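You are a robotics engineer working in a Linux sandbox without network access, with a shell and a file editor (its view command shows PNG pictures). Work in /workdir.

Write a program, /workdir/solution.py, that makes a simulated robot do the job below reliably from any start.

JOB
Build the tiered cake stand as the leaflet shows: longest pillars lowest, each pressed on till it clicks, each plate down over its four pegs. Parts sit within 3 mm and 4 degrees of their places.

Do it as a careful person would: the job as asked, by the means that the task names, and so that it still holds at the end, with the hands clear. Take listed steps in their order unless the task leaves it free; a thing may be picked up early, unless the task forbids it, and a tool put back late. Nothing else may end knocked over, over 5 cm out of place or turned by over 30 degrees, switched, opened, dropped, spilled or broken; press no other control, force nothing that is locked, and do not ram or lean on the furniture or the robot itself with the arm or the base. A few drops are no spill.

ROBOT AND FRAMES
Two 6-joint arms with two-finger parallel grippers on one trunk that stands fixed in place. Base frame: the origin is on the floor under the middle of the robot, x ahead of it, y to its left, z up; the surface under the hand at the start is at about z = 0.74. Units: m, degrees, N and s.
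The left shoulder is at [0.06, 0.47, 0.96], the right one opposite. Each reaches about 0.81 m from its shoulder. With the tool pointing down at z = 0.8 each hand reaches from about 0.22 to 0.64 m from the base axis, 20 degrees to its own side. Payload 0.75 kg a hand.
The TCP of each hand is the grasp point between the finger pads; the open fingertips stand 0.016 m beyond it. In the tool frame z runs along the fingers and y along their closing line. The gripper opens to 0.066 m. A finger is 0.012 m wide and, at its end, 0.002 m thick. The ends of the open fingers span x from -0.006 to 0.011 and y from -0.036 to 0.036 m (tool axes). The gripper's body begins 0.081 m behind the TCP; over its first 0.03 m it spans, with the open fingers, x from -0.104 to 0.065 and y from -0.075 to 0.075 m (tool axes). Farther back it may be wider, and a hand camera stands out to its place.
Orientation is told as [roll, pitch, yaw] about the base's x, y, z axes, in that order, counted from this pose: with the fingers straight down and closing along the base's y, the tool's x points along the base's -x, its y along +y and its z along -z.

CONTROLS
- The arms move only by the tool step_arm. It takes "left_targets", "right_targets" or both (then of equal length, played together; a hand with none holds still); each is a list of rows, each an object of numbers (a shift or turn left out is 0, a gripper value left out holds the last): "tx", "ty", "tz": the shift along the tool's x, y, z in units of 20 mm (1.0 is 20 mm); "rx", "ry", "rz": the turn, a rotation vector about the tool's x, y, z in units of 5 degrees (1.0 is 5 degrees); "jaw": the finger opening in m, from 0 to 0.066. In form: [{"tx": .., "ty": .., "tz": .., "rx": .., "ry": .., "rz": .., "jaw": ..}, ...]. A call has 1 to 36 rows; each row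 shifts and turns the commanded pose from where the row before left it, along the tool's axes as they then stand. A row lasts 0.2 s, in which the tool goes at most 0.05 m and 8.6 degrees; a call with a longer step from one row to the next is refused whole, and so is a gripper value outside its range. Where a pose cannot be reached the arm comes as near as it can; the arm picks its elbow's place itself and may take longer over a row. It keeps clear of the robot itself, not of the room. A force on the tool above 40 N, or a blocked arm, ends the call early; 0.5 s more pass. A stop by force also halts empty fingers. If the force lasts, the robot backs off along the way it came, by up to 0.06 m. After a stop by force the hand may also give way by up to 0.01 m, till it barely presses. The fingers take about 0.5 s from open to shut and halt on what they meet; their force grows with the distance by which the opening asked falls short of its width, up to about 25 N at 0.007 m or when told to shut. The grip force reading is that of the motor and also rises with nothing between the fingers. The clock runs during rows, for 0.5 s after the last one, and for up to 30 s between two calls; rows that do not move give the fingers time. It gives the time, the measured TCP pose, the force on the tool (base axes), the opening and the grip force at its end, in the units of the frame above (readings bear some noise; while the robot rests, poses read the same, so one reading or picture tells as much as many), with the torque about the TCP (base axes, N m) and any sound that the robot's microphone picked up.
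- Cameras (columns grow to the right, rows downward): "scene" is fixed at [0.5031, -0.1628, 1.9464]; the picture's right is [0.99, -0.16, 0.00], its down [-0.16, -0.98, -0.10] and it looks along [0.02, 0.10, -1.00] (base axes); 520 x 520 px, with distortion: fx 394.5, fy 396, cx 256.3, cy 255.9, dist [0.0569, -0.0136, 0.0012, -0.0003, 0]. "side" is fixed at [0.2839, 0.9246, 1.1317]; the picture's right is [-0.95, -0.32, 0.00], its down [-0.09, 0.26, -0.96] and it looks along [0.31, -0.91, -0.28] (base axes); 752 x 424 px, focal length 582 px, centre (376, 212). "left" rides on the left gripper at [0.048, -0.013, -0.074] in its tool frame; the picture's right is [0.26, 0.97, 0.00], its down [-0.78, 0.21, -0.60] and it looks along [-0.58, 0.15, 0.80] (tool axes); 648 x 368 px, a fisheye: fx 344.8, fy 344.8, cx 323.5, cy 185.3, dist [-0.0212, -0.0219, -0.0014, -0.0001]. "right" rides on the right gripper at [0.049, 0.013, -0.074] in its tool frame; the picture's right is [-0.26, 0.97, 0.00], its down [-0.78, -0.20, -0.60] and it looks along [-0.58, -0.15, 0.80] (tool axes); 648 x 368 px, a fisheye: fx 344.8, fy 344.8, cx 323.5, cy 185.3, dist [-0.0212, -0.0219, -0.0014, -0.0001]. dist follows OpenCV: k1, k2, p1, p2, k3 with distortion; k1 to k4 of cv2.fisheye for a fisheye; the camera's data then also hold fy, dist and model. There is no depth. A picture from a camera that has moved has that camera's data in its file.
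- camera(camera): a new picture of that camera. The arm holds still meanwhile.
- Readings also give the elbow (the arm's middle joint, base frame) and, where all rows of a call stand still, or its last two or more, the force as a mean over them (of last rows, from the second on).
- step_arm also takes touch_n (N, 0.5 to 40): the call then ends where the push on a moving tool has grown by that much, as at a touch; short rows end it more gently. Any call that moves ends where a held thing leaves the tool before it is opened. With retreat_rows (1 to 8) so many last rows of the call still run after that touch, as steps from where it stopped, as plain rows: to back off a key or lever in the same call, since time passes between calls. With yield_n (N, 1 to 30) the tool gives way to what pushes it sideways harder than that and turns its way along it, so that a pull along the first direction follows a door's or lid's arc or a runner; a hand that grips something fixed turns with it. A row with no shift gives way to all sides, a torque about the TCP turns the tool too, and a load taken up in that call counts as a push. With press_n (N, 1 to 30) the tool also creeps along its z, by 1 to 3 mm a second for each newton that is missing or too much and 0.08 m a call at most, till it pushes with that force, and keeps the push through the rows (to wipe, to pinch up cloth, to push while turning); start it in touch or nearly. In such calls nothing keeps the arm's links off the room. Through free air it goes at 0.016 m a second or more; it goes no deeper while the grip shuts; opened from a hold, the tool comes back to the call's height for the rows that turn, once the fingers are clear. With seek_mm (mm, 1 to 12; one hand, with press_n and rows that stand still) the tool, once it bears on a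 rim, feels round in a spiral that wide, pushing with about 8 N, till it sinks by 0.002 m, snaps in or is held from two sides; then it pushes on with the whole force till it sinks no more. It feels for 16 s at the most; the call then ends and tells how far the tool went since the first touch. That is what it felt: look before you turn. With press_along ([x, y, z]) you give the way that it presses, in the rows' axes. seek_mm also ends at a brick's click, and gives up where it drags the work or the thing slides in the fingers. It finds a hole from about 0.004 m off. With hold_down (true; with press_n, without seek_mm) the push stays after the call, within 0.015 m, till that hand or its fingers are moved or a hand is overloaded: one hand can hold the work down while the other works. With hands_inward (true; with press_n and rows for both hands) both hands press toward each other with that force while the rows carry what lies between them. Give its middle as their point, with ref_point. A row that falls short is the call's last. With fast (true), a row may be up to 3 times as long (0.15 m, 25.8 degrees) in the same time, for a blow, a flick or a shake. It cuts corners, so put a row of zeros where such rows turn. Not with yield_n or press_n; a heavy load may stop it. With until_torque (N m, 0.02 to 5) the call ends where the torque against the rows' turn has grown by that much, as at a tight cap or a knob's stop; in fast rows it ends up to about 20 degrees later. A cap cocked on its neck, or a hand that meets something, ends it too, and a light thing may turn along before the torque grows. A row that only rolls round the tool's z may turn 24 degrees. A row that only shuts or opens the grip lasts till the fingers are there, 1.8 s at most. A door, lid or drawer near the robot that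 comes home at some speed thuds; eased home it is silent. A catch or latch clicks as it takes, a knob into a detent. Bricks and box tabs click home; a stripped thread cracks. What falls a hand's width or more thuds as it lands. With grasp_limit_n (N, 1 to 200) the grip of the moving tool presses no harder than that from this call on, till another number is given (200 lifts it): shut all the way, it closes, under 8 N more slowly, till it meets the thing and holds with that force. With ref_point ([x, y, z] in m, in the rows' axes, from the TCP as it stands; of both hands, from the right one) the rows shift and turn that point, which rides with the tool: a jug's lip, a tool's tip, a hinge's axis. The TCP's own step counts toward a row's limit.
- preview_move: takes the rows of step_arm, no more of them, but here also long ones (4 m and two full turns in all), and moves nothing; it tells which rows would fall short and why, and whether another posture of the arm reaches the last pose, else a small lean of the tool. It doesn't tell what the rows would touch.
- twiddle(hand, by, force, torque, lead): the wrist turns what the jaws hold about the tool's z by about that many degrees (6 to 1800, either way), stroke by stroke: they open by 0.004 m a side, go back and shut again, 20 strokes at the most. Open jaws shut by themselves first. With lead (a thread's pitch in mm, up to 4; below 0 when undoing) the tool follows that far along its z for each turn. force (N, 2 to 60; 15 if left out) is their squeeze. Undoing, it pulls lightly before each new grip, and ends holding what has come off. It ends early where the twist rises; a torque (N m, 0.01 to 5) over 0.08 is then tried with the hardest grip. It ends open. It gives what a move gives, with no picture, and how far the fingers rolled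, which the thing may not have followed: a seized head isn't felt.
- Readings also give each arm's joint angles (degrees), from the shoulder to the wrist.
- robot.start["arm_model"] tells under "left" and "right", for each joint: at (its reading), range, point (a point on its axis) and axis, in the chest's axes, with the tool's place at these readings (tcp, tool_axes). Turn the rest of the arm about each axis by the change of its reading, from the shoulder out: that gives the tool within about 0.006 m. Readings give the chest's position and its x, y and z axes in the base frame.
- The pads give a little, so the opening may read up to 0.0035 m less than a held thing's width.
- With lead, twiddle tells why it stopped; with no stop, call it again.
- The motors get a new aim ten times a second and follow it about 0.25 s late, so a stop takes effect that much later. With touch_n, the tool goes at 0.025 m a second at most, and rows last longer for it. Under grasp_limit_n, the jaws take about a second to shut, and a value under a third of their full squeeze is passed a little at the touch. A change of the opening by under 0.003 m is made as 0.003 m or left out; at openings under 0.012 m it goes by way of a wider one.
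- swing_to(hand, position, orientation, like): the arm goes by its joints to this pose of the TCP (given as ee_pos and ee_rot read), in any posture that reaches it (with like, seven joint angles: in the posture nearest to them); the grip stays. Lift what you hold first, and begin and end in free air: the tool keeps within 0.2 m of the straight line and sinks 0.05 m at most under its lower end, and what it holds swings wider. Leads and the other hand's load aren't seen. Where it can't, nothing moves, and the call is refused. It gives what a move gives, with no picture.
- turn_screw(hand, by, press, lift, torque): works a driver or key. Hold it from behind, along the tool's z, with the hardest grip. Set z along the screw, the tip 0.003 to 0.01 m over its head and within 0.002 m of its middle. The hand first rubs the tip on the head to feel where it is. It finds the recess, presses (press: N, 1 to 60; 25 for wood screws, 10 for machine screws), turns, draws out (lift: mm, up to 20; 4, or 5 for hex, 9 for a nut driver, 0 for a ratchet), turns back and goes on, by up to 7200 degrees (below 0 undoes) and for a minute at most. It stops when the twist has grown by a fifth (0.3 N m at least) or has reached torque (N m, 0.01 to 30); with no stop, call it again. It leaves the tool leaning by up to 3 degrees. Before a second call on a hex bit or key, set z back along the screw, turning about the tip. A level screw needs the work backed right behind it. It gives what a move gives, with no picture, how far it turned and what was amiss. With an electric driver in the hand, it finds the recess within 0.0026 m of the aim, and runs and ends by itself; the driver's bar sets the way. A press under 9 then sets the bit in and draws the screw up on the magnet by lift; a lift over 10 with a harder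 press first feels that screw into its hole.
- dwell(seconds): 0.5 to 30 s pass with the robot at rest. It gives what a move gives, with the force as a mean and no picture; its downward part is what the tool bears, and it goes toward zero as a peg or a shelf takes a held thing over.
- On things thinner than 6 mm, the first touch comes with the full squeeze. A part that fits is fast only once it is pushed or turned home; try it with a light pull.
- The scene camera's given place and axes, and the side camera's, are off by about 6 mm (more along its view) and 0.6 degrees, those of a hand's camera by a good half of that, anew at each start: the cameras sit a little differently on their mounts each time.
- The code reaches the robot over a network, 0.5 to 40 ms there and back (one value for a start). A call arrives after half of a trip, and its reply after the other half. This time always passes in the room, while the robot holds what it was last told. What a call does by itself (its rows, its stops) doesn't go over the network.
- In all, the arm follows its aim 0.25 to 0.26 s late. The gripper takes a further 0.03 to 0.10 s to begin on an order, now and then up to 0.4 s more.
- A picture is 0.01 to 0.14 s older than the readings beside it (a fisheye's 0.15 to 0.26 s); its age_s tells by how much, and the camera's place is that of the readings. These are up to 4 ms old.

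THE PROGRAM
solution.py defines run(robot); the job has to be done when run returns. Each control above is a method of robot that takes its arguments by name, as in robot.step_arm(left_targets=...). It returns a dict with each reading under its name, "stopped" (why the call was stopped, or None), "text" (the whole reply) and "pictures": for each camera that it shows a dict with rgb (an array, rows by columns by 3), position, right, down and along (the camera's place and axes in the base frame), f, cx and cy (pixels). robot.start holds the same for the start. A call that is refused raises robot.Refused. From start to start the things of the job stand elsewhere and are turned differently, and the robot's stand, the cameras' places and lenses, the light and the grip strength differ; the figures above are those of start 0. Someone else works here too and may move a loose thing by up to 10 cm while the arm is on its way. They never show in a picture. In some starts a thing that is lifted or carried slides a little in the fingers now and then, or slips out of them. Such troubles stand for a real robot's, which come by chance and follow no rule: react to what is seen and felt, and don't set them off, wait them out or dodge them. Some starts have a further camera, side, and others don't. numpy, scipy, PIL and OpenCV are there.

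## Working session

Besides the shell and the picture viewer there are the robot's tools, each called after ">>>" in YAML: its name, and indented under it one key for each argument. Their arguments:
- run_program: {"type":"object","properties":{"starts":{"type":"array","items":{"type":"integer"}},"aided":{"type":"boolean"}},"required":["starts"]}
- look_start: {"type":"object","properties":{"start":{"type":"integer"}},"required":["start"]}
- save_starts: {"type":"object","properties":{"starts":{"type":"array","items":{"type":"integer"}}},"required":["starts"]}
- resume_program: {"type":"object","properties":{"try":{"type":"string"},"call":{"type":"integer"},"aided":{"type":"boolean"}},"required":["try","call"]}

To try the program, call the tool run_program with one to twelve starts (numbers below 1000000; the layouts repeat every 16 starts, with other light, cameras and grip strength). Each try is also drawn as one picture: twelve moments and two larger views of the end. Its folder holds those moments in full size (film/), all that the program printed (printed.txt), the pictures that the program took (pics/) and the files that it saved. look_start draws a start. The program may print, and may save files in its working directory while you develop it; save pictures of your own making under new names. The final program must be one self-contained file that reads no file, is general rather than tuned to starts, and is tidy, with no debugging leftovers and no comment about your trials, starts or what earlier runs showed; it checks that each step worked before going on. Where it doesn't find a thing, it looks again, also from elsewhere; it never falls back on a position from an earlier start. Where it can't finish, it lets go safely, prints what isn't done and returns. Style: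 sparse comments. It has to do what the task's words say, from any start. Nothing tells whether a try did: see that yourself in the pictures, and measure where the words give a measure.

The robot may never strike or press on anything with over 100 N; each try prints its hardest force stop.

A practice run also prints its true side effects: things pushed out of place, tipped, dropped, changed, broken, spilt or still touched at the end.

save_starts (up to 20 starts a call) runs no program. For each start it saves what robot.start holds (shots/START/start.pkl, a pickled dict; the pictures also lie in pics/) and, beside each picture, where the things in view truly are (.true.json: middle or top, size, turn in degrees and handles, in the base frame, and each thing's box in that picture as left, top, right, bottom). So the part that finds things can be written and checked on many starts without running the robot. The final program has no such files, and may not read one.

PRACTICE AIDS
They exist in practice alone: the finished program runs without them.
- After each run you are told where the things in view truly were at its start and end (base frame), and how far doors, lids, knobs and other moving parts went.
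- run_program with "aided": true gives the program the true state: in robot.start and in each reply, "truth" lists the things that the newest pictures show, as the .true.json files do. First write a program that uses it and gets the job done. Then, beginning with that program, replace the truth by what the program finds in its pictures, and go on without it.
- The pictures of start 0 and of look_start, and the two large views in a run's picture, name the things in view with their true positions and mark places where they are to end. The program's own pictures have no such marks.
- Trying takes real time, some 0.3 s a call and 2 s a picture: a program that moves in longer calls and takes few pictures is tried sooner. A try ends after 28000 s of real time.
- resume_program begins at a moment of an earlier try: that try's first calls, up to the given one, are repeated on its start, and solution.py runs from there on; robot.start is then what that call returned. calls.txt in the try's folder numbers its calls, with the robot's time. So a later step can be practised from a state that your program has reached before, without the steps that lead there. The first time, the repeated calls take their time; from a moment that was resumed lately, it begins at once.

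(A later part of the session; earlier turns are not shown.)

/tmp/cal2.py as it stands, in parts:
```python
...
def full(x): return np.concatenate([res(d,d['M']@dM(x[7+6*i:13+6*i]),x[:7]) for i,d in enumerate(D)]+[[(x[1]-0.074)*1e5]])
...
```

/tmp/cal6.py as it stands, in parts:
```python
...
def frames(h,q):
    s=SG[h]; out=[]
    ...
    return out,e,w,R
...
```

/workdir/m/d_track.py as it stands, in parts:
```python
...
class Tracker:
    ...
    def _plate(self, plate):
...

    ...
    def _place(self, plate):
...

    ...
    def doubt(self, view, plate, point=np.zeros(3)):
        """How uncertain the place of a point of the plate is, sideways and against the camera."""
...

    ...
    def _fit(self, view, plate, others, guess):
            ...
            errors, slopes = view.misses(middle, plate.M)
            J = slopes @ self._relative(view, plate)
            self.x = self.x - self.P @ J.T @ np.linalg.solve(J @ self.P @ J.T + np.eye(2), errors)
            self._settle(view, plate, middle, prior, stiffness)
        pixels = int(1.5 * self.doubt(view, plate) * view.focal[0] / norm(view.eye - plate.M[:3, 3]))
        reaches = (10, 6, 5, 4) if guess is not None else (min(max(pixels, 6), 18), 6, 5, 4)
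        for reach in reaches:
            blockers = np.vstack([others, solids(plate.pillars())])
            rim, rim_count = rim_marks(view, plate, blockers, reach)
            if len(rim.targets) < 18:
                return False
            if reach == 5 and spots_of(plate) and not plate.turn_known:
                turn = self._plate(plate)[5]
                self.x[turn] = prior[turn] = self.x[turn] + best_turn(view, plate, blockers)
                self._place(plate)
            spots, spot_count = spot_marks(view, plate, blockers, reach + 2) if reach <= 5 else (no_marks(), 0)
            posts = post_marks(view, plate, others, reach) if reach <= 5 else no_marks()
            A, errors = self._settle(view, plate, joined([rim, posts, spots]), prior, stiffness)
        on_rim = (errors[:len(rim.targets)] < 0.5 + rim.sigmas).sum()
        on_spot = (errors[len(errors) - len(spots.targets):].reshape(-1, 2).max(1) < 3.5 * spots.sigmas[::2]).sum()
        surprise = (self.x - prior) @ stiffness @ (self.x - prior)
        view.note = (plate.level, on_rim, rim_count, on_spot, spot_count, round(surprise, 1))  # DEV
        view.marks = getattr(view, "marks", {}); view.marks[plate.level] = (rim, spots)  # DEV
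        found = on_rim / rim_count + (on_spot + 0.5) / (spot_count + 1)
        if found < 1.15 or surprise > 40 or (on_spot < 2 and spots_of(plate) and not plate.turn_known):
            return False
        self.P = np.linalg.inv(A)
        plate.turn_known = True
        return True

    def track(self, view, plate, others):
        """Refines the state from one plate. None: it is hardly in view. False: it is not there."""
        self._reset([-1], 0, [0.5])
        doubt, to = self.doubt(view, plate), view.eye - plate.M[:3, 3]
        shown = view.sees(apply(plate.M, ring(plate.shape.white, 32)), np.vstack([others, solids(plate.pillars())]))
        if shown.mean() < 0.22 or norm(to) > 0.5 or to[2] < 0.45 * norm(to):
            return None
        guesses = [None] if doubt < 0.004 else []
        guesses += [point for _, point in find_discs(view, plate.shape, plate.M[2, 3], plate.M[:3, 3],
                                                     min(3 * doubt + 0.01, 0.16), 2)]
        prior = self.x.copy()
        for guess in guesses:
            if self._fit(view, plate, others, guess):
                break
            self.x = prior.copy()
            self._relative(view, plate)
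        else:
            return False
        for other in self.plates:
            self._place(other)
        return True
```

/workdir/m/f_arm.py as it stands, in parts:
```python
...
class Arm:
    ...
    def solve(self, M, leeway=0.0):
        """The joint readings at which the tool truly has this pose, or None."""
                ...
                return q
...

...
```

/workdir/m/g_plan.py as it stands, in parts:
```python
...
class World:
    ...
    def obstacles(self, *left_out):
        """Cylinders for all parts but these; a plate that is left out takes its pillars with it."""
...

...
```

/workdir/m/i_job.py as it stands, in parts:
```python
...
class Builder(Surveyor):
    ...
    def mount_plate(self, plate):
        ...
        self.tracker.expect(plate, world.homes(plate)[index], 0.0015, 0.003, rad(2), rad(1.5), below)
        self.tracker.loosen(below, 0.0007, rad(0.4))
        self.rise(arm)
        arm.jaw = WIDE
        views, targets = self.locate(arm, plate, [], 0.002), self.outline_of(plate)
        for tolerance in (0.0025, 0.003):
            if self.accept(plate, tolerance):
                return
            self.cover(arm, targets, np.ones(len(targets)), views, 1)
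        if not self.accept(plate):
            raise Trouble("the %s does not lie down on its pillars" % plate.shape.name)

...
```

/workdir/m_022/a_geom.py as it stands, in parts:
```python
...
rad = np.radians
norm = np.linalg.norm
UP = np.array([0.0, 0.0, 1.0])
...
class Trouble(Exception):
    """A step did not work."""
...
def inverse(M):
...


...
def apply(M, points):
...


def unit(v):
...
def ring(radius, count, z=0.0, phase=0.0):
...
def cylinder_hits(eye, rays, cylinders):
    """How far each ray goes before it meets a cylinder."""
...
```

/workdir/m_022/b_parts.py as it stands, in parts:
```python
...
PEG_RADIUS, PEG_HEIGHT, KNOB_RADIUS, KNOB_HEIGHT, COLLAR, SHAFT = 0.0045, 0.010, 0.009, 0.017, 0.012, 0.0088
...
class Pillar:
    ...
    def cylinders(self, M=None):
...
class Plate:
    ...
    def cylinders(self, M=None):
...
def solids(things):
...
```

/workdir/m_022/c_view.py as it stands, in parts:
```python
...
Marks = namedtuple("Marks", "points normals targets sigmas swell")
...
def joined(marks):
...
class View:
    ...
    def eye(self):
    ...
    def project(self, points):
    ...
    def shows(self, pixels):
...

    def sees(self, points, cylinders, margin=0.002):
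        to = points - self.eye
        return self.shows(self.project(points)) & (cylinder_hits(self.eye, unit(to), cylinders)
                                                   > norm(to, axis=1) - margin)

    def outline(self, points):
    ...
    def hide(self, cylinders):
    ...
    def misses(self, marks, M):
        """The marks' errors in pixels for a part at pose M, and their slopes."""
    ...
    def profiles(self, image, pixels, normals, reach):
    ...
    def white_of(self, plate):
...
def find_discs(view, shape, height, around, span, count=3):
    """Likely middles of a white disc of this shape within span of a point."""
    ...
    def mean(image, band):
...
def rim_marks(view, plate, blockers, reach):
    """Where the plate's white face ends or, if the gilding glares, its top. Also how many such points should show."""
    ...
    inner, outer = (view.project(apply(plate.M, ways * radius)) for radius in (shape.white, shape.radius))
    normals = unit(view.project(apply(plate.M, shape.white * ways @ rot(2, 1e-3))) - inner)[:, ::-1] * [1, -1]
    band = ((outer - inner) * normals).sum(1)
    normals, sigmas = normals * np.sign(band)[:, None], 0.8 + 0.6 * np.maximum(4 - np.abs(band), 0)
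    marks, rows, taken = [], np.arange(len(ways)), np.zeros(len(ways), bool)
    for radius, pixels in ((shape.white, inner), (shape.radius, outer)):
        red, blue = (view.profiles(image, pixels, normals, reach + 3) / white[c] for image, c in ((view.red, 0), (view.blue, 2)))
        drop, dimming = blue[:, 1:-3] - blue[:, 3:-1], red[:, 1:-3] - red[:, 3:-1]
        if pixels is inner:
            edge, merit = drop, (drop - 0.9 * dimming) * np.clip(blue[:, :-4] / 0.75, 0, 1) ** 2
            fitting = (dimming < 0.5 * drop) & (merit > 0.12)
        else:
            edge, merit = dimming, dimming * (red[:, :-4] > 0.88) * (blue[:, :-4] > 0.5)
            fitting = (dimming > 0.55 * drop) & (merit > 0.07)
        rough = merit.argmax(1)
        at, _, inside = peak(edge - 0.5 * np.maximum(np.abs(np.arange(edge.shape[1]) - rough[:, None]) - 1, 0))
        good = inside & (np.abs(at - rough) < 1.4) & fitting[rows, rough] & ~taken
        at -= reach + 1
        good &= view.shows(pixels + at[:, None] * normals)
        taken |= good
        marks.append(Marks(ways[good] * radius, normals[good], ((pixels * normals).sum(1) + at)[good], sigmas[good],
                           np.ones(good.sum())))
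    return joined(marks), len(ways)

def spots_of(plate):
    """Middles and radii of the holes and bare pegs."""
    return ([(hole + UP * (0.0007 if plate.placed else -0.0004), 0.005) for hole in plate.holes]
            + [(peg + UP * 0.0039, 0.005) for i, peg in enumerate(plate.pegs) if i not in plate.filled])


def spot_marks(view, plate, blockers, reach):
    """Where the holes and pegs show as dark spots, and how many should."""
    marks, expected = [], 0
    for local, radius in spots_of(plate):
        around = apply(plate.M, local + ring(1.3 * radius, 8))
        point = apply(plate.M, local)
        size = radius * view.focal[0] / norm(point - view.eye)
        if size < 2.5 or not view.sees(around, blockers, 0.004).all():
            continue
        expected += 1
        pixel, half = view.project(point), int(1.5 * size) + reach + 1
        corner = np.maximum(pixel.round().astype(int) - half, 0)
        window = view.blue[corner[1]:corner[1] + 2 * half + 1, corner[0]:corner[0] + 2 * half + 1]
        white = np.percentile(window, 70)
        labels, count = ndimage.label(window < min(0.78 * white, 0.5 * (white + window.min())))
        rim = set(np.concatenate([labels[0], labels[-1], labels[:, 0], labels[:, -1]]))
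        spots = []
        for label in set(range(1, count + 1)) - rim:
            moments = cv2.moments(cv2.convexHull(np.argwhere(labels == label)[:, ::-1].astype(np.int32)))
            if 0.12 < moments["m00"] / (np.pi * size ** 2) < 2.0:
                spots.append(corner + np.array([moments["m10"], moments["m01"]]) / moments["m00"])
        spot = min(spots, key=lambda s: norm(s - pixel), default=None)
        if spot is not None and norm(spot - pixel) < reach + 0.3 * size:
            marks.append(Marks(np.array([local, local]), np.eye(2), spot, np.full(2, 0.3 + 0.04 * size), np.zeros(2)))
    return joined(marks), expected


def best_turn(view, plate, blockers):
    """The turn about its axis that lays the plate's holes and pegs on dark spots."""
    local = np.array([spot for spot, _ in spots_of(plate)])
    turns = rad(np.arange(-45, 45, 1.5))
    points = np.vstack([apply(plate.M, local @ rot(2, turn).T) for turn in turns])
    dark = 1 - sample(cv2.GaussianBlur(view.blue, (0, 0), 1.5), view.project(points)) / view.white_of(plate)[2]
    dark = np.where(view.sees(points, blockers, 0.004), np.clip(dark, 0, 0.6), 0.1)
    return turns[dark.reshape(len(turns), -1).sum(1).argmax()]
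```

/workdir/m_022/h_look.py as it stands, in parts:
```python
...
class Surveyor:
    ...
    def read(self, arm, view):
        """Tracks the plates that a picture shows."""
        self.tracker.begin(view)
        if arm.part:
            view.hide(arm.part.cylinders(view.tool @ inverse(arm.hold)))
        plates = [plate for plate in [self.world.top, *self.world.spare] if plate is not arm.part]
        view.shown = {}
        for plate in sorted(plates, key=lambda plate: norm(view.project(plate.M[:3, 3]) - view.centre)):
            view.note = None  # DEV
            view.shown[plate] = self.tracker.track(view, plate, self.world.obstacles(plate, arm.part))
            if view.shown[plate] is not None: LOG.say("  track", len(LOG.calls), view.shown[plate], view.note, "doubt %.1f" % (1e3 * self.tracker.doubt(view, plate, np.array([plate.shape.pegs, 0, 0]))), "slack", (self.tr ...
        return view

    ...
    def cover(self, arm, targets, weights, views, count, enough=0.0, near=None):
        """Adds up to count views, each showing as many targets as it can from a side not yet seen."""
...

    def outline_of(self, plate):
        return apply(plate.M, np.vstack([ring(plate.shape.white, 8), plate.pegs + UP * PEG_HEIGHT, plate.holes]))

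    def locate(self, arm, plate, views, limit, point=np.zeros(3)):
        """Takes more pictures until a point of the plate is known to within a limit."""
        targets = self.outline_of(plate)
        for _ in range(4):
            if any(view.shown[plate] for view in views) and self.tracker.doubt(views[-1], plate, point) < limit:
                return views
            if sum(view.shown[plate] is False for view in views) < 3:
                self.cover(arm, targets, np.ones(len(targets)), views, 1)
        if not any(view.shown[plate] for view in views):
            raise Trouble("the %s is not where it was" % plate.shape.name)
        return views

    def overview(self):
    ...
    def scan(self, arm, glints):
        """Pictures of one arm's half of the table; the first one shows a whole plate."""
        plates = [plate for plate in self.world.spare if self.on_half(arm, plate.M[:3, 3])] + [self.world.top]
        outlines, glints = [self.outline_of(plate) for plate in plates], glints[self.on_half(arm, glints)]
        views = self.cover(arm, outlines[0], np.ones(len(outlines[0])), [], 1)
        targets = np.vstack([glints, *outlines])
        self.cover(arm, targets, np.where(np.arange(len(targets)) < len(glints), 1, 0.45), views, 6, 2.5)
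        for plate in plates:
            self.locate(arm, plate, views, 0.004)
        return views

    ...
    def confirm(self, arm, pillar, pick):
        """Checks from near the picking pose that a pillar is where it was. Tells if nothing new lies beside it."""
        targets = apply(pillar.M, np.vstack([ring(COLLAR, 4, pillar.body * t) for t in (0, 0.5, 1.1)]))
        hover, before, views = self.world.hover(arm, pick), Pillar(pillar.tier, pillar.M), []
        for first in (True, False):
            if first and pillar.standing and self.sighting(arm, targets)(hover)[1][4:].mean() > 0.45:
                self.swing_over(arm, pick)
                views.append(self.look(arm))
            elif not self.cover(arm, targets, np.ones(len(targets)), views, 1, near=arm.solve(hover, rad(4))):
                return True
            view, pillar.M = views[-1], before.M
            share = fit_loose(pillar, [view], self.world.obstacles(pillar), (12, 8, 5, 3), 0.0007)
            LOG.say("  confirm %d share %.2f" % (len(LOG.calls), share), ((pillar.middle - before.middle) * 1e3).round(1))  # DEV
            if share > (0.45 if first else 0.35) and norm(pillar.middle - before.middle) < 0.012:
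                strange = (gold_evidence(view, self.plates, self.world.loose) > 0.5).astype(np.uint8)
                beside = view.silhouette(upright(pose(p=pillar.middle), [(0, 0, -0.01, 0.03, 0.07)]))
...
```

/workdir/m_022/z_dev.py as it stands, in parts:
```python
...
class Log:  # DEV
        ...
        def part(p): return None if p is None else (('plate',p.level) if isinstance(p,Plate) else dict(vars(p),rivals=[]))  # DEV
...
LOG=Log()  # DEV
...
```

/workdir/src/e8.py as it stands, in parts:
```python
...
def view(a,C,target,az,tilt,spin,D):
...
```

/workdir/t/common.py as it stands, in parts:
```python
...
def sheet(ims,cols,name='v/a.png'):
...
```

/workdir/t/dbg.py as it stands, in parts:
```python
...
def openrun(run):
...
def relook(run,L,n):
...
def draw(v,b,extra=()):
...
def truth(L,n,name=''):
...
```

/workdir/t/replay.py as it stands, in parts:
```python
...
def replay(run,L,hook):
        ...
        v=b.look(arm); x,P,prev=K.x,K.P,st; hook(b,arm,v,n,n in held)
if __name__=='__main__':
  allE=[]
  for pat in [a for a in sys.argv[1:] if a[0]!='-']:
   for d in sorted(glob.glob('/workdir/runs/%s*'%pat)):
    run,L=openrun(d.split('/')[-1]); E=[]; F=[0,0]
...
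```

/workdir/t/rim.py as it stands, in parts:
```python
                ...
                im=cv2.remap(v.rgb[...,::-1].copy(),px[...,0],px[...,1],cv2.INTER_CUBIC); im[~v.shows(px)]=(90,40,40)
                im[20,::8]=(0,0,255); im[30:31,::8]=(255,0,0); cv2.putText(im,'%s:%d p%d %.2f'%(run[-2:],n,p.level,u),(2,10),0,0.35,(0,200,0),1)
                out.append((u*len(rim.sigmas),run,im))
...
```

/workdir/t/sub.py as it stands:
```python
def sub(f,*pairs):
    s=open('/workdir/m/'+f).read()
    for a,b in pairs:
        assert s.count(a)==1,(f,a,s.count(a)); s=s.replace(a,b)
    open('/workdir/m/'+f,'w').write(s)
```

View /workdir/v/a.png

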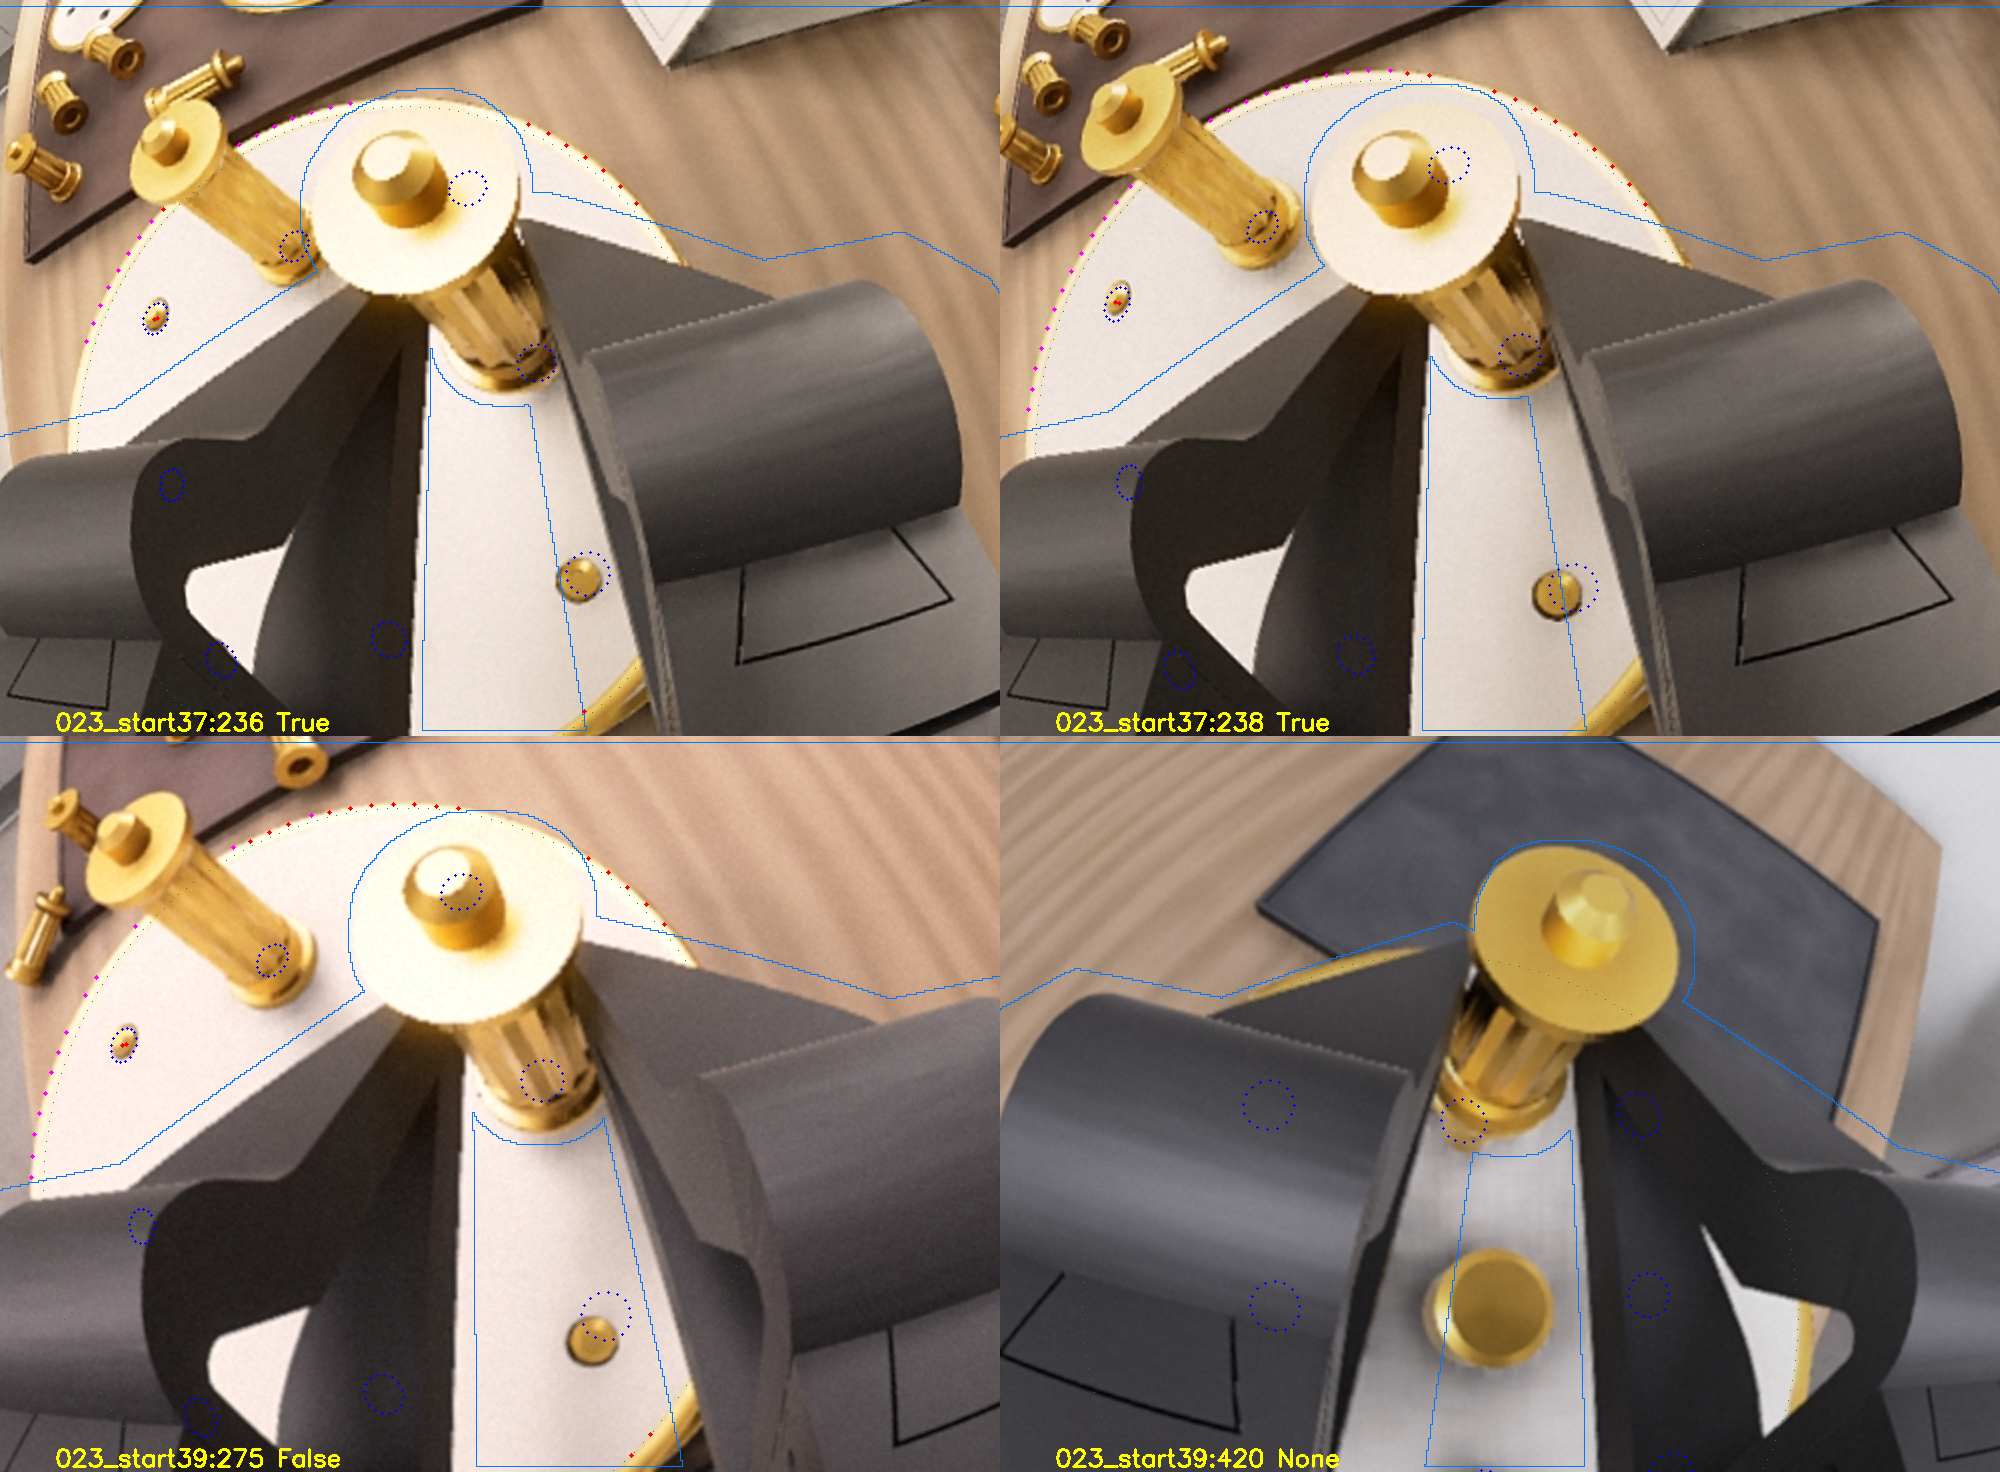

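```bash
cd /workdir; cp -r m m_023; (time python3 t/replay.py 023 022_start36 022_start50) > /tmp/base.txt 2>&1 &
sleep 2; python3 - <<'E'
exec(open('/workdir/t/sub.py').read())
s=open('/workdir/m/c_view.py').read()
a=s.index('def spots_of'); b=s.index('def best_turn')
new='''def spots_of(plate):
    """The holes and bare pegs, each as its middle and its profile (radius, height above the middle)."""
    peg = [(PEG_RADIUS, -0.004), (PEG_RADIUS, 0.003), (0.0025, 0.006)]
    return ([(hole + UP * (0.0007 if plate.placed else -0.0004), [(0.005, 0)]) for hole in plate.holes]
            + [(foot + UP * 0.004, peg) for i, foot in enumerate(plate.pegs) if i not in plate.filled])


def blob(pixels):
    """The middle and area of the hull round some pixels."""
    moments = cv2.moments(cv2.convexHull(pixels.astype(np.float32)))
    return np.array([moments["m10"], moments["m01"]]) / (moments["m00"] + 1e-9), moments["m00"]


def spot_marks(view, plate, blockers, reach):
    """Where the holes, pegs and knob show as dark spots, and how many should."""
    marks, expected, face = [], 0, view.white_of(plate)[2]
    knob = [(UP * 0.009, [(KNOB_RADIUS, -0.009), (KNOB_RADIUS, 0.0065), (0.0075, 0.008)])]
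    for local, profile in spots_of(plate) + knob * (plate.shape.knob == KNOB_HEIGHT and plate.turn_known):
        point, radius = apply(plate.M, local), profile[0][0]
        around = apply(plate.M, local + ring(1.3 * radius, 8))
        pixel, size = view.project(point), radius * view.focal[0] / norm(point - view.eye)
        if size < 2.5 or not view.frames(pixel) or not view.reaches(around, blockers, 0.004).all():
            continue
        outline = view.project(apply(plate.M, local + np.vstack([ring(r, 20, z) for r, z in profile])))
        middle, area = blob(outline)
        half = int(np.abs(outline - pixel).max() + 0.3 * size) + reach + 1
        corner = np.maximum(pixel.round().astype(int) - half, 0)
        window = view.blue[corner[1]:corner[1] + 2 * half + 1, corner[0]:corner[0] + 2 * half + 1]
        white = np.percentile(window, 75)
        labels, count = ndimage.label(window < min(0.78 * white, 0.5 * (white + np.percentile(window, 2))))
        cut = set(np.concatenate([labels[0], labels[-1], labels[:, 0], labels[:, -1]]))
        spots = [blob(corner + np.argwhere(labels == label)[:, ::-1]) for label in set(range(1, count + 1)) - cut]
        spots = [(at - middle, abs(np.sqrt(seen / area) + 0.5 / size - 1)) for at, seen in spots if 0.15 < seen / area < 2]
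        shift, misfit = min(spots, key=lambda spot: norm(spot[0]), default=(np.inf, 0))
        found = white > 0.55 * face and norm(shift) < reach + 0.4 * size
        expected += bool(found or view.shows(view.project(around)).all())
        if found:
            sigma = 0.3 + size * max(0.03, 0.6 * misfit - 0.03)
            marks.append(Marks(np.array([local, local]), np.eye(2), pixel + shift, np.full(2, sigma), np.zeros(2)))
    return joined(marks), expected


'''
open('/workdir/m/c_view.py','w').write(s[:a]+new+s[b:])
sub('c_view.py',("""    def sees(self, points, cylinders, margin=0.002):
        to = points - self.eye
        return self.shows(self.project(points)) & (cylinder_hits(self.eye, unit(to), cylinders)
                                                   > norm(to, axis=1) - margin)
""","""    def frames(self, pixel):
        return np.all((pixel > 3) & (pixel < np.array(self.free.shape[::-1]) - 4))

    def reaches(self, points, cylinders, margin):
        to = points - self.eye
        return cylinder_hits(self.eye, unit(to), cylinders) > norm(to, axis=1) - margin

    def sees(self, points, cylinders, margin=0.002):
        return self.shows(self.project(points)) & self.reaches(points, cylinders, margin)
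"""),("""            fitting = (dimming < 0.5 * drop) & (merit > 0.12)
""","""            fitting = (dimming < 0.5 * drop) & (merit > 0.12)
            beyond = pixels + 0.55 * np.abs(band)[:, None] * normals
            gilt = (view.profiles(view.gold, beyond, normals, reach + 1) > 0.36) | (np.abs(band) < 3.5)[:, None]
            fitting &= gilt | (view.profiles(view.red, beyond, normals, reach + 1) > 0.96 * white[0])
"""))
sub('d_track.py',("""            if len(rim.targets) < 18:
                return False
""","""            if len(rim.targets) < 18 and guess is not None:
                return False
"""),("found = on_rim / rim_count + ","found = (on_rim + 3) / (rim_count + 5) + "),
("""        if shown.mean() < 0.22 or norm(to) > 0.5 or to[2] < 0.45 * norm(to):
            return None
        guesses = [None] if doubt < 0.004 else []
        guesses += [point for _, point in find_discs(view, plate.shape, plate.M[2, 3], plate.M[:3, 3],
                                                     min(3 * doubt + 0.01, 0.16), 2)]
""","""        plain = shown.mean() > 0.22
        if not (plain or norm(to) < 0.16) or norm(to) > 0.5 or to[2] < 0.45 * norm(to):
            return None
        discs = find_discs(view, plate.shape, plate.M[2, 3], plate.M[:3, 3], min(3 * doubt + 0.01, 0.16), 2) if plain else []
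        guesses = [None] * int(doubt < 0.004) + [point for _, point in discs]
"""),("""        else:
            return False
        for other""","""        else:
            return False if plain else None
        for other"""))
sub('h_look.py',("""        if arm.part:
            view.hide(arm.part.cylinders(view.tool @ inverse(arm.hold)))
""","""        held = arm.part.cylinders(view.tool @ inverse(arm.hold)) if arm.part else solids([])
        view.hide(held)
"""),("self.world.obstacles(plate, arm.part))","np.vstack([self.world.obstacles(plate, arm.part), held]))"))
E
time python3 t/replay.py 023 022_start36 022_start50; wait; cat /tmp/base.txt
```

```text
023_start37 29 mean [-0.1 -0.3 -0.  -0.3] sd [0.5 0.6 0.6 0.3] r50/90/max [0.6 1.4 1.9] F/T [3, 79]
023_start38 25 mean [-0.3  0.4  0.4 -0.1] sd [0.7 0.7 0.6 0.4] r50/90/max [0.9 1.6 2.5] F/T [8, 84]
023_start39 31 mean [-0.5 -0.1  0.6  0.2] sd [0.6 0.5 0.6 0.4] r50/90/max [0.7 1.3 2.5] F/T [12, 71]
023_start45 23 mean [-0.4  0.6 -0.2  0.1] sd [0.6 0.5 0.6 0.4] r50/90/max [0.9 1.5 1.7] F/T [6, 91]
022_start36 25 mean [-0.3 -0.   0.1  0.4] sd [0.6 0.9 0.6 0.4] r50/90/max [0.8 1.8 3.2] F/T [7, 79]
022_start50 24 mean [ 0.  -0.4  0.6  0. ] sd [0.6 0.6 0.8 0.5] r50/90/max [1.  1.4 1.7] F/T [8, 80]
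023_start37 29 mean [-1.  -0.5 -0.4  0.2] sd [1.4 0.7 0.9 1. ] r50/90/max [1.2 3.5 3.8] F/T [5, 75]
023_start38 25 mean [-0.7  0.5  0.2 -0. ] sd [1.2 1.1 0.8 0.7] r50/90/max [1.2 2.6 5.6] F/T [8, 81]
023_start39 31 mean [-0.9 -0.   0.5  0.3] sd [0.9 1.1 0.8 0.5] r50/90/max [0.9 2.3 6.3] F/T [12, 64]
023_start45 24 mean [-0.3  0.7 -0.  -0.1] sd [0.8 0.7 0.5 0.5] r50/90/max [1.2 1.8 2.7] F/T [15, 78]
022_start36 25 mean [-0.6  0.   0.1  0.5] sd [0.8 1.1 0.6 0.4] r50/90/max [1.1 2.2 3. ] F/T [6, 77]
022_start50 24 mean [ 0.3 -0.5  0.1 -0.2] sd [0.8 0.8 0.6 0.6] r50/90/max [1.1 1.9 2.5] F/T [10, 70]

real	1m32.029s
user	1m29.958s
sys	0m0.925s
real	1m35.467s
user	3m3.618s
sys	0m1.617s
```

```bash
cd /workdir; cat > t/fails.py <<'E'
exec(open('/workdir/t/replay.py').read().split("if __name__")[0])
ims=[]
for pat in sys.argv[1:]:
  for d in sorted(glob.glob('/workdir/runs/%s*'%pat)):
    run,L=openrun(d.split('/')[-1])
    def hook(b,arm,v,n,held):
        for p,ok in v.shown.items():
            if ok is False:
                l=[x for x in LOG.lines if 'track' in x and 'False' in x][-1]
                dist=norm(v.eye-p.M[:3,3]); print(run[-2:],n,p.level,'d %.2f'%dist,l[l.index('False')+6:l.index('slack')])
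                im=draw(v,b)
                for mk in getattr(v,'marks',{}).get(p.level,()):
                    pass
                cv2.putText(im,'%s:%d p%d'%(run[-2:],n,p.level),(5,360),0,0.7,(0,255,255),2); ims.append(im)
    replay(run,L,hook)
pickle.dump(ims,open('/tmp/fails.pkl','wb')); sheet(ims[:12],3)
E
python3 t/fails.py 023_start38 023_start39
```

```text
38 9 0 d 0.41 (0, (32), 32, (1), 1, (0.7)) doubt 76.7 
38 17 0 d 0.42 (0, (27), 27, (1), 1, (2.6)) doubt 1.3 
38 24 0 d 0.41 (0, (25), 25, (0), 0, (0.3)) doubt 2.4 
38 30 0 d 0.28 (0, (51), 70, (1), 2, (7.0)) doubt 2.3 
38 67 0 d 0.25 (0, (64), 65, (1), 3, (0.7)) doubt 39.8 
38 305 1 d 0.16 (1, (14), 39, (1), 2, (0.4)) doubt 1.0 
38 366 1 d 0.20 (1, (14), 23, (0), 1, (3.3)) doubt 2.2 
38 556 2 d 0.16 (2, (42), 46, (0), 1, (5.1)) doubt 2.8 
39 26 2 d 0.31 (0, (30), 40, (0), 3, (1.3)) doubt 18.3 
39 26 0 d 0.33 (0, (30), 40, (0), 3, (1.3)) doubt 18.3 
39 28 0 d 0.43 None doubt 18.0 
39 69 0 d 0.27 (0, (65), 76, (0), 3, (3.4)) doubt 1.4 
39 141 0 d 0.25 (0, (26), 44, (0), 0, (2.2)) doubt 3.0 
39 183 0 d 0.24 (0, (22), 34, (0), 0, (0.9)) doubt 3.0 
39 199 0 d 0.21 (0, (23), 38, (0), 0, (4.6)) doubt 2.4 
39 273 1 d 0.17 (1, (5), 27, (2), 2, (5.9)) doubt 3.0 
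39 275 1 d 0.16 (1, (16), 32, (1), 2, (5.0)) doubt 3.0 
39 326 1 d 0.18 (1, (15), 30, (1), 2, (6.0)) doubt 2.8 
39 333 1 d 0.16 (1, (19), 32, (0), 0, (3.7)) doubt 1.2 
39 347 1 d 0.17 (1, (16), 33, (0), 1, (2.3)) doubt 2.2 
```

View /workdir/v/a.png

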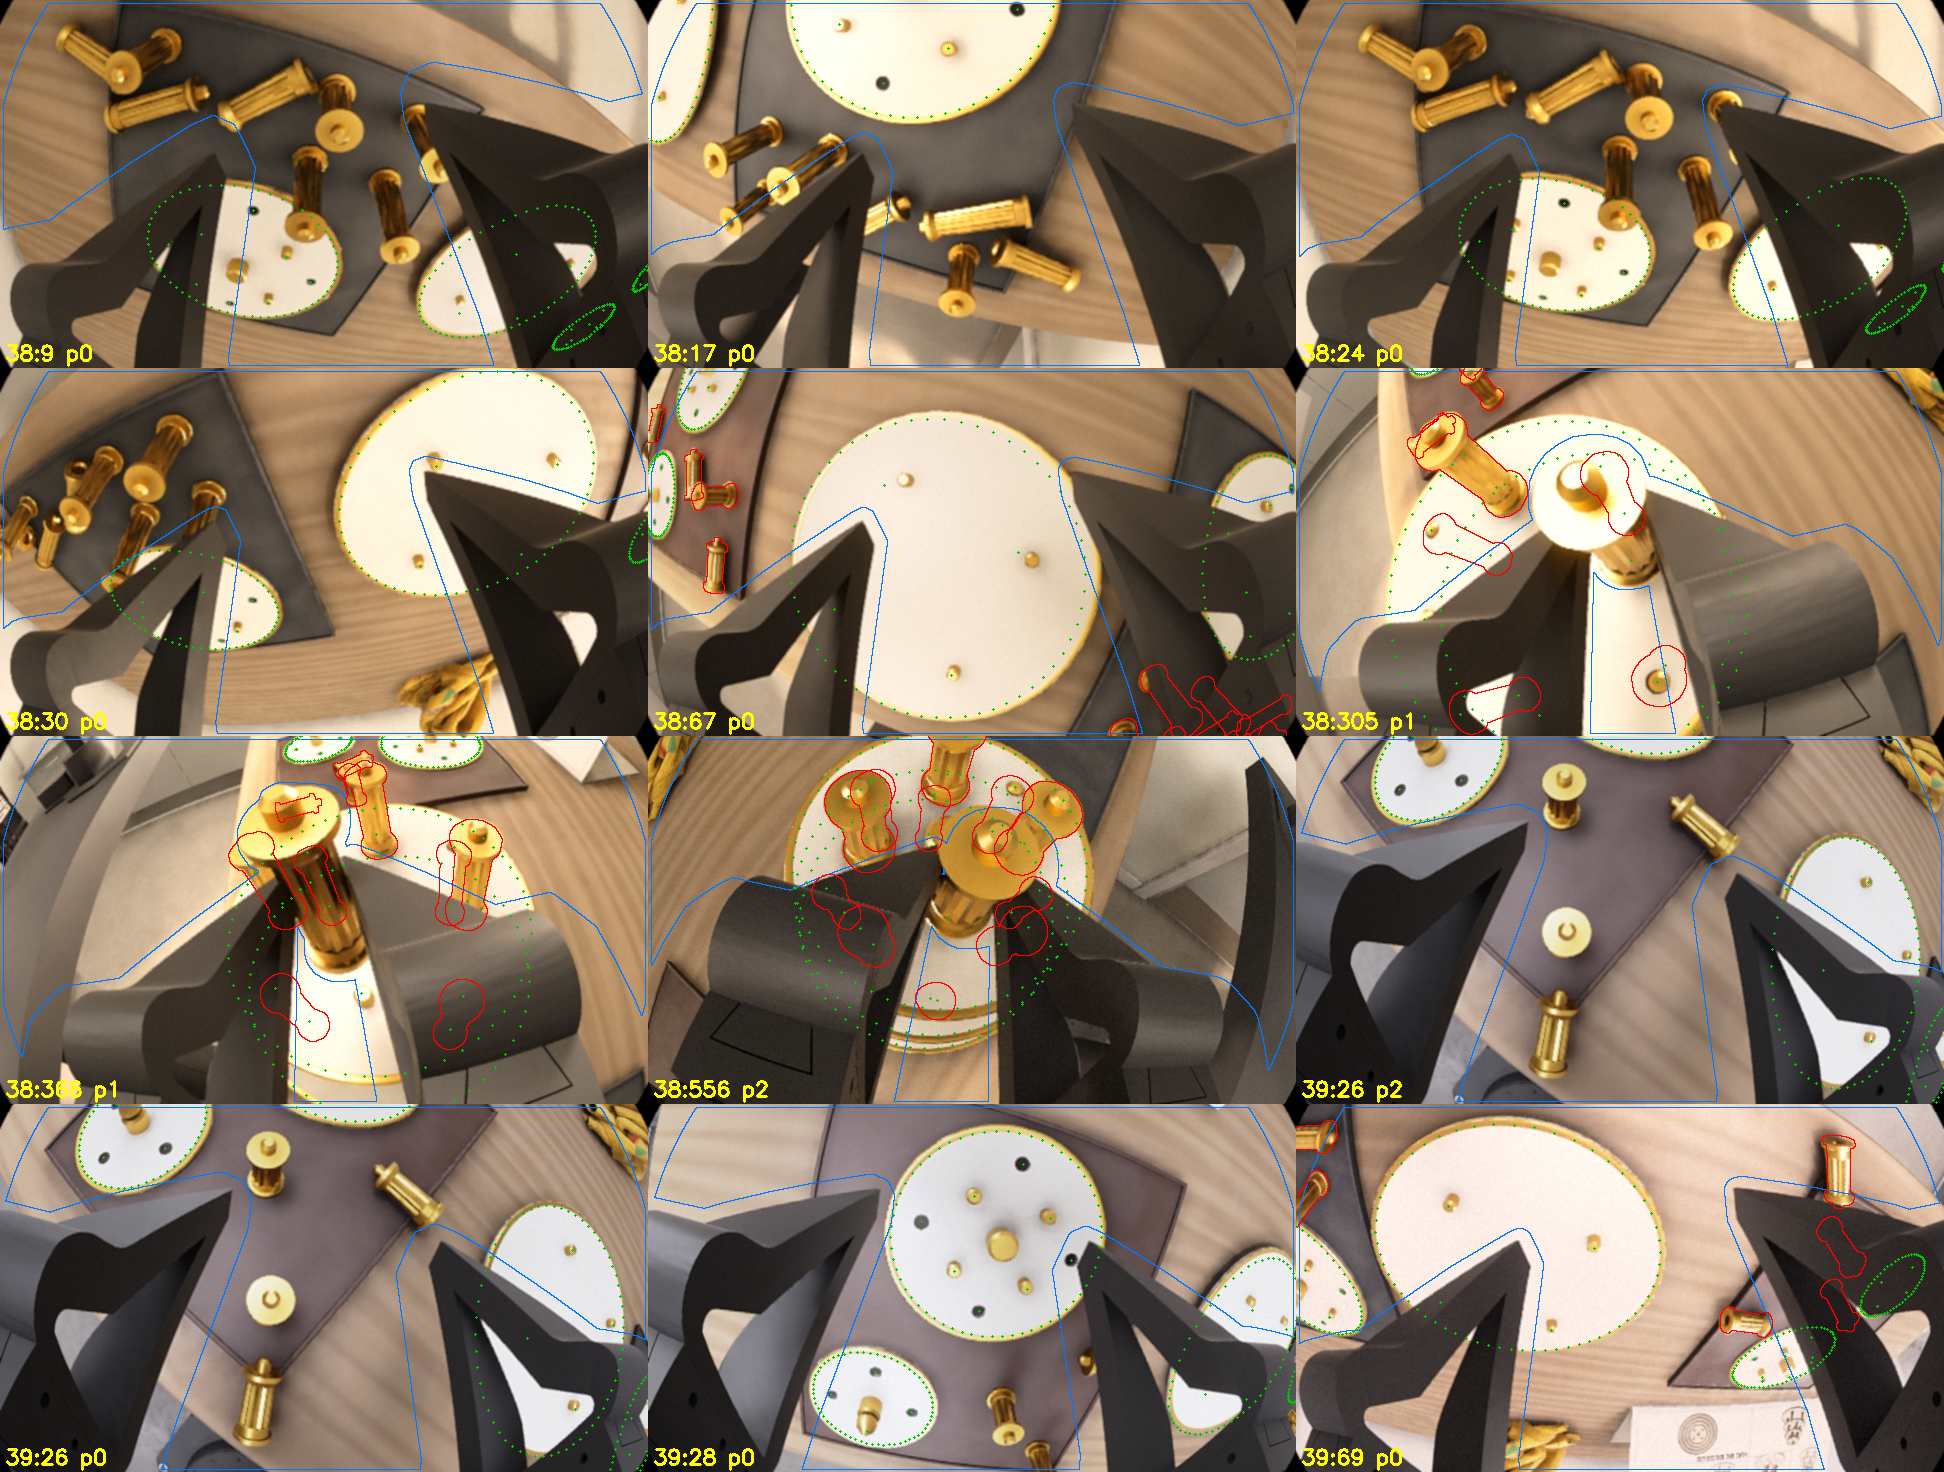

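```bash
cd /workdir; python3 - <<'E'
exec(open('/workdir/t/sub.py').read())
s=open('/workdir/m/c_view.py').read()
a=s.index('        if pixels is inner:'); b=s.index('        rough = merit.argmax(1)')
new='''        beyond = pixels + np.maximum(0.55 * np.abs(band), 1.5)[:, None] * normals
        gilt = view.profiles(view.gold, beyond, normals, reach + 1) > 0.36
        gilt |= view.profiles(view.red, beyond, normals, reach + 1) > 0.96 * white[0]
        if pixels is inner:
            edge, merit = drop, (drop - 0.9 * dimming) * np.clip(blue[:, :-4] / 0.75, 0, 1) ** 2
            fitting = (dimming < 0.5 * drop) & (merit > 0.12) & (gilt | (np.abs(band) < 3.5)[:, None])
        else:
            edge, merit = dimming, dimming * (red[:, :-4] > 0.88)
            fitting = (merit > 0.07) & (~gilt | (dimming > 0.55 * drop) & (blue[:, :-4] > 0.5))
'''
open('/workdir/m/c_view.py','w').write(s[:a]+new+s[b:])
E
python3 t/replay.py 023_start37 023_start38 023_start39 > /tmp/a.txt & python3 t/replay.py 023_start45 022_start36 022_start50; wait; cat /tmp/a.txt
cat > /tmp/d.py <<'E'
exec(open('/workdir/t/dbg.py').read())
for r,n in (('023_start39',69),('023_start38',67),('023_start39',141)):
    run,L=openrun(r); orig=spot_marks
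    def spot_marks(view,plate,bl,reach):
        m,e=orig(view,plate,bl,reach)
        if plate.level==0: print('  ',reach,e,view.misses(m,plate.M)[0].round(1) if len(m.targets) else '',m.sigmas[::2].round(2),np.degrees(np.arctan2(plate.M[1,0],plate.M[0,0])).round(1),plate.turn_known)
        return m,e
    b,arm,v=relook(run,L,n); spot_marks=orig; print(LOG.lines[-3:],truth(L,n,'base'))
E
python3 /tmp/d.py
```

```text
023_start45 23 mean [-0.3  0.5 -0.4  0.1] sd [0.6 0.5 0.5 0.5] r50/90/max [1.  1.3 1.8] F/T [5, 94]
022_start36 25 mean [-0.4 -0.1  0.1  0.5] sd [0.6 1.  0.6 0.4] r50/90/max [0.8 1.9 3.4] F/T [6, 80]
022_start50 24 mean [ 0.1 -0.6  0.3  0. ] sd [0.7 0.7 0.7 0.5] r50/90/max [1.  1.6 1.7] F/T [4, 83]
023_start37 29 mean [-0.3 -0.4  0.2 -0.3] sd [0.6 0.7 0.6 0.3] r50/90/max [0.7 1.5 3.4] F/T [2, 81]
023_start38 25 mean [-0.3  0.5  0.3 -0.1] sd [0.7 0.7 0.6 0.4] r50/90/max [0.9 1.4 2.4] F/T [8, 85]
023_start39 31 mean [-0.4 -0.1  0.3  0.1] sd [0.6 0.5 0.4 0.4] r50/90/max [0.8 1.2 2.5] F/T [6, 77]
   7 3 [-0.5  0.5  3.5  1.6  4.8 -2.8] [0.45 0.5  0.5 ] -11.0 False
   6 3 [ 2.2 -0.  -3.5 -5.7 -8.1 -0.3] [0.45 0.5  0.5 ] -6.1 False
['  track 1 True (0, (42), 77, (3), 3, (0.5)) doubt 0.6 slack [-0.   0.  -0.1]'] [('cake stand base', [0.518, -0.005, 0.754], 0, -99.0)]
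   7 3 [ 2.  -2.  -6.5  2.   0.3  4.7] [0.6  0.48 0.61] -18.0 False
   6 3 [-2.1 -1.  -2.2  2.  -0.1  0. ] [0.59 0.49 0.61] -15.4 False
['  track 2 False (0, (67), 67, (1), 3, (1.3)) doubt 39.8 slack [0. 0. 0.]', '  track 2 True (2, (37), 37, (4), 4, (0.7)) doubt 0.9 slack [ 0.1 -0.  -0. ]', '  track 2 True (3, (57), 59, (2), 3, (1.8)) doubt 0.8 slack [ 0.1 -0.1  0. ]'] [('cake stand base', [0.539, -0.035, 0.754], 0, -105.0)]
   7 0  [] -8.7 True
   6 0  [] -9.2 True
['  track 2 True (2, (37), 37, (4), 4, (0.7)) doubt 0.9 slack [ 0.1 -0.  -0. ]', '  track 2 True (3, (57), 59, (2), 3, (1.8)) doubt 0.8 slack [ 0.1 -0.1  0. ]', '  track 3 True (0, (40), 45, (0), 0, (2.3)) doubt 0.5 slack [ 0.1 -0.  -0.4]'] [('cake stand base', [0.518, -0.006, 0.754], 0, -99.0)]
```

```bash
cd /workdir; python3 - <<'E'
exec(open('/workdir/t/sub.py').read())
sub('d_track.py',("""            rim, rim_count = rim_marks(view, plate, blockers, reach)
            if len(rim.targets) < 18 and guess is not None:
                return False
            if reach == 5 and spots_of(plate) and not plate.turn_known:
                turn = self._plate(plate)[5]
                self.x[turn] = prior[turn] = self.x[turn] + best_turn(view, plate, blockers)
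                self._place(plate)
""","""            if reach == 5 and spots_of(plate) and not plate.turn_known:
                turn = self._plate(plate)[5]
                self.x[turn] = prior[turn] = self.x[turn] + best_turn(view, plate, blockers)
                self._place(plate)
            rim, rim_count = rim_marks(view, plate, blockers, reach)
            if len(rim.targets) < 18 and guess is not None:
                return False
"""))
sub('h_look.py',("""        targets = self.outline_of(plate)
        for _ in range(4):
            if any(view.shown[plate] for view in views) and self.tracker.doubt(views[-1], plate, point) < limit:
                return views
            if sum(view.shown[plate] is False for view in views) < 3:
                self.cover(arm, targets, np.ones(len(targets)), views, 1)
        if not any(view.shown[plate] for view in views):
            raise Trouble("the %s is not where it was" % plate.shape.name)
        return views
""","""        for taken in range(5):
            seen = any(view.shown[plate] for view in views)
            if seen and (taken == 4 or self.tracker.doubt(views[-1], plate, point) < limit):
                return views
            if taken == 3 and not seen:
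                break
            self.view_of(arm, self.outline_of(plate), views)
        raise Trouble("the %s is not where it was" % plate.shape.name)
"""),("""    def outline_of(self, plate):""","""    def view_of(self, arm, targets, views, near=None):
        return self.cover(arm, targets, np.ones(len(targets)), views, 1, near=near)

    def outline_of(self, plate):"""),
("self.cover(arm, outlines[0], np.ones(len(outlines[0])), [], 1)","self.view_of(arm, outlines[0], [])"),
("self.cover(arm, targets, np.ones(len(targets)), views, 1, near=arm.solve(hover, rad(4)))","self.view_of(arm, targets, views, arm.solve(hover, rad(4)))"))
sub('i_job.py',("self.cover(arm, targets, np.ones(len(targets)), views, 1)","self.view_of(arm, targets, views)"))
E
python3 t/replay.py 023_start37 023_start38 023_start39 021 > /tmp/a.txt & python3 t/replay.py 023_start45 022_start36 022_start50 020_start32 019_start19; wait; cat /tmp/a.txt; python3 t/hang.py | awk '{print $3}' | sort | head -8 | paste -s; python3 t/marks.py 023_start39:69 023_start38:305 023_start38:366 023_start39:275
```

```text
023_start45 24 mean [-0.2  0.5 -0.3  0.1] sd [0.8 0.5 0.5 0.5] r50/90/max [1.  1.6 2. ] F/T [5, 94]
022_start36 25 mean [-0.4 -0.1  0.2  0.5] sd [0.6 1.  0.6 0.4] r50/90/max [0.8 1.9 3.4] F/T [6, 80]
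022_start50 24 mean [ 0.1 -0.5  0.3  0. ] sd [0.6 0.7 0.7 0.5] r50/90/max [1.  1.5 1.8] F/T [5, 84]
020_start32 29 mean [-0.6  0.4  0.3  0.3] sd [0.6 0.9 0.9 0.4] r50/90/max [0.9 2.  2.5] F/T [3, 115]
019_start19 31 mean [-0.4 -0.   0.3  0.2] sd [0.8 0.7 0.6 0.3] r50/90/max [0.9 1.6 2.5] F/T [5, 82]
023_start37 29 mean [-0.2 -0.4  0.1 -0.4] sd [0.6 0.6 0.6 0.3] r50/90/max [0.6 1.6 1.9] F/T [3, 79]
023_start38 25 mean [-0.3  0.5  0.3 -0.2] sd [0.7 0.6 0.6 0.4] r50/90/max [0.9 1.5 2.4] F/T [8, 85]
023_start39 31 mean [-0.4 -0.1  0.4  0.2] sd [0.6 0.5 0.5 0.4] r50/90/max [0.8 1.2 2.5] F/T [6, 78]
021_start42 27 mean [-0.6 -0.2  0.2  0.1] sd [0.6 0.8 0.7 0.5] r50/90/max [0.9 1.4 4.1] F/T [2, 123]
021_start49 43 mean [ 0.  -0.1  0.8 -0.6] sd [0.6 0.5 1.3 0.3] r50/90/max [0.7 1.4 1.7] F/T [3, 107]
0.26	0.30	0.30	0.35	0.35	0.36	0.38	0.46
```

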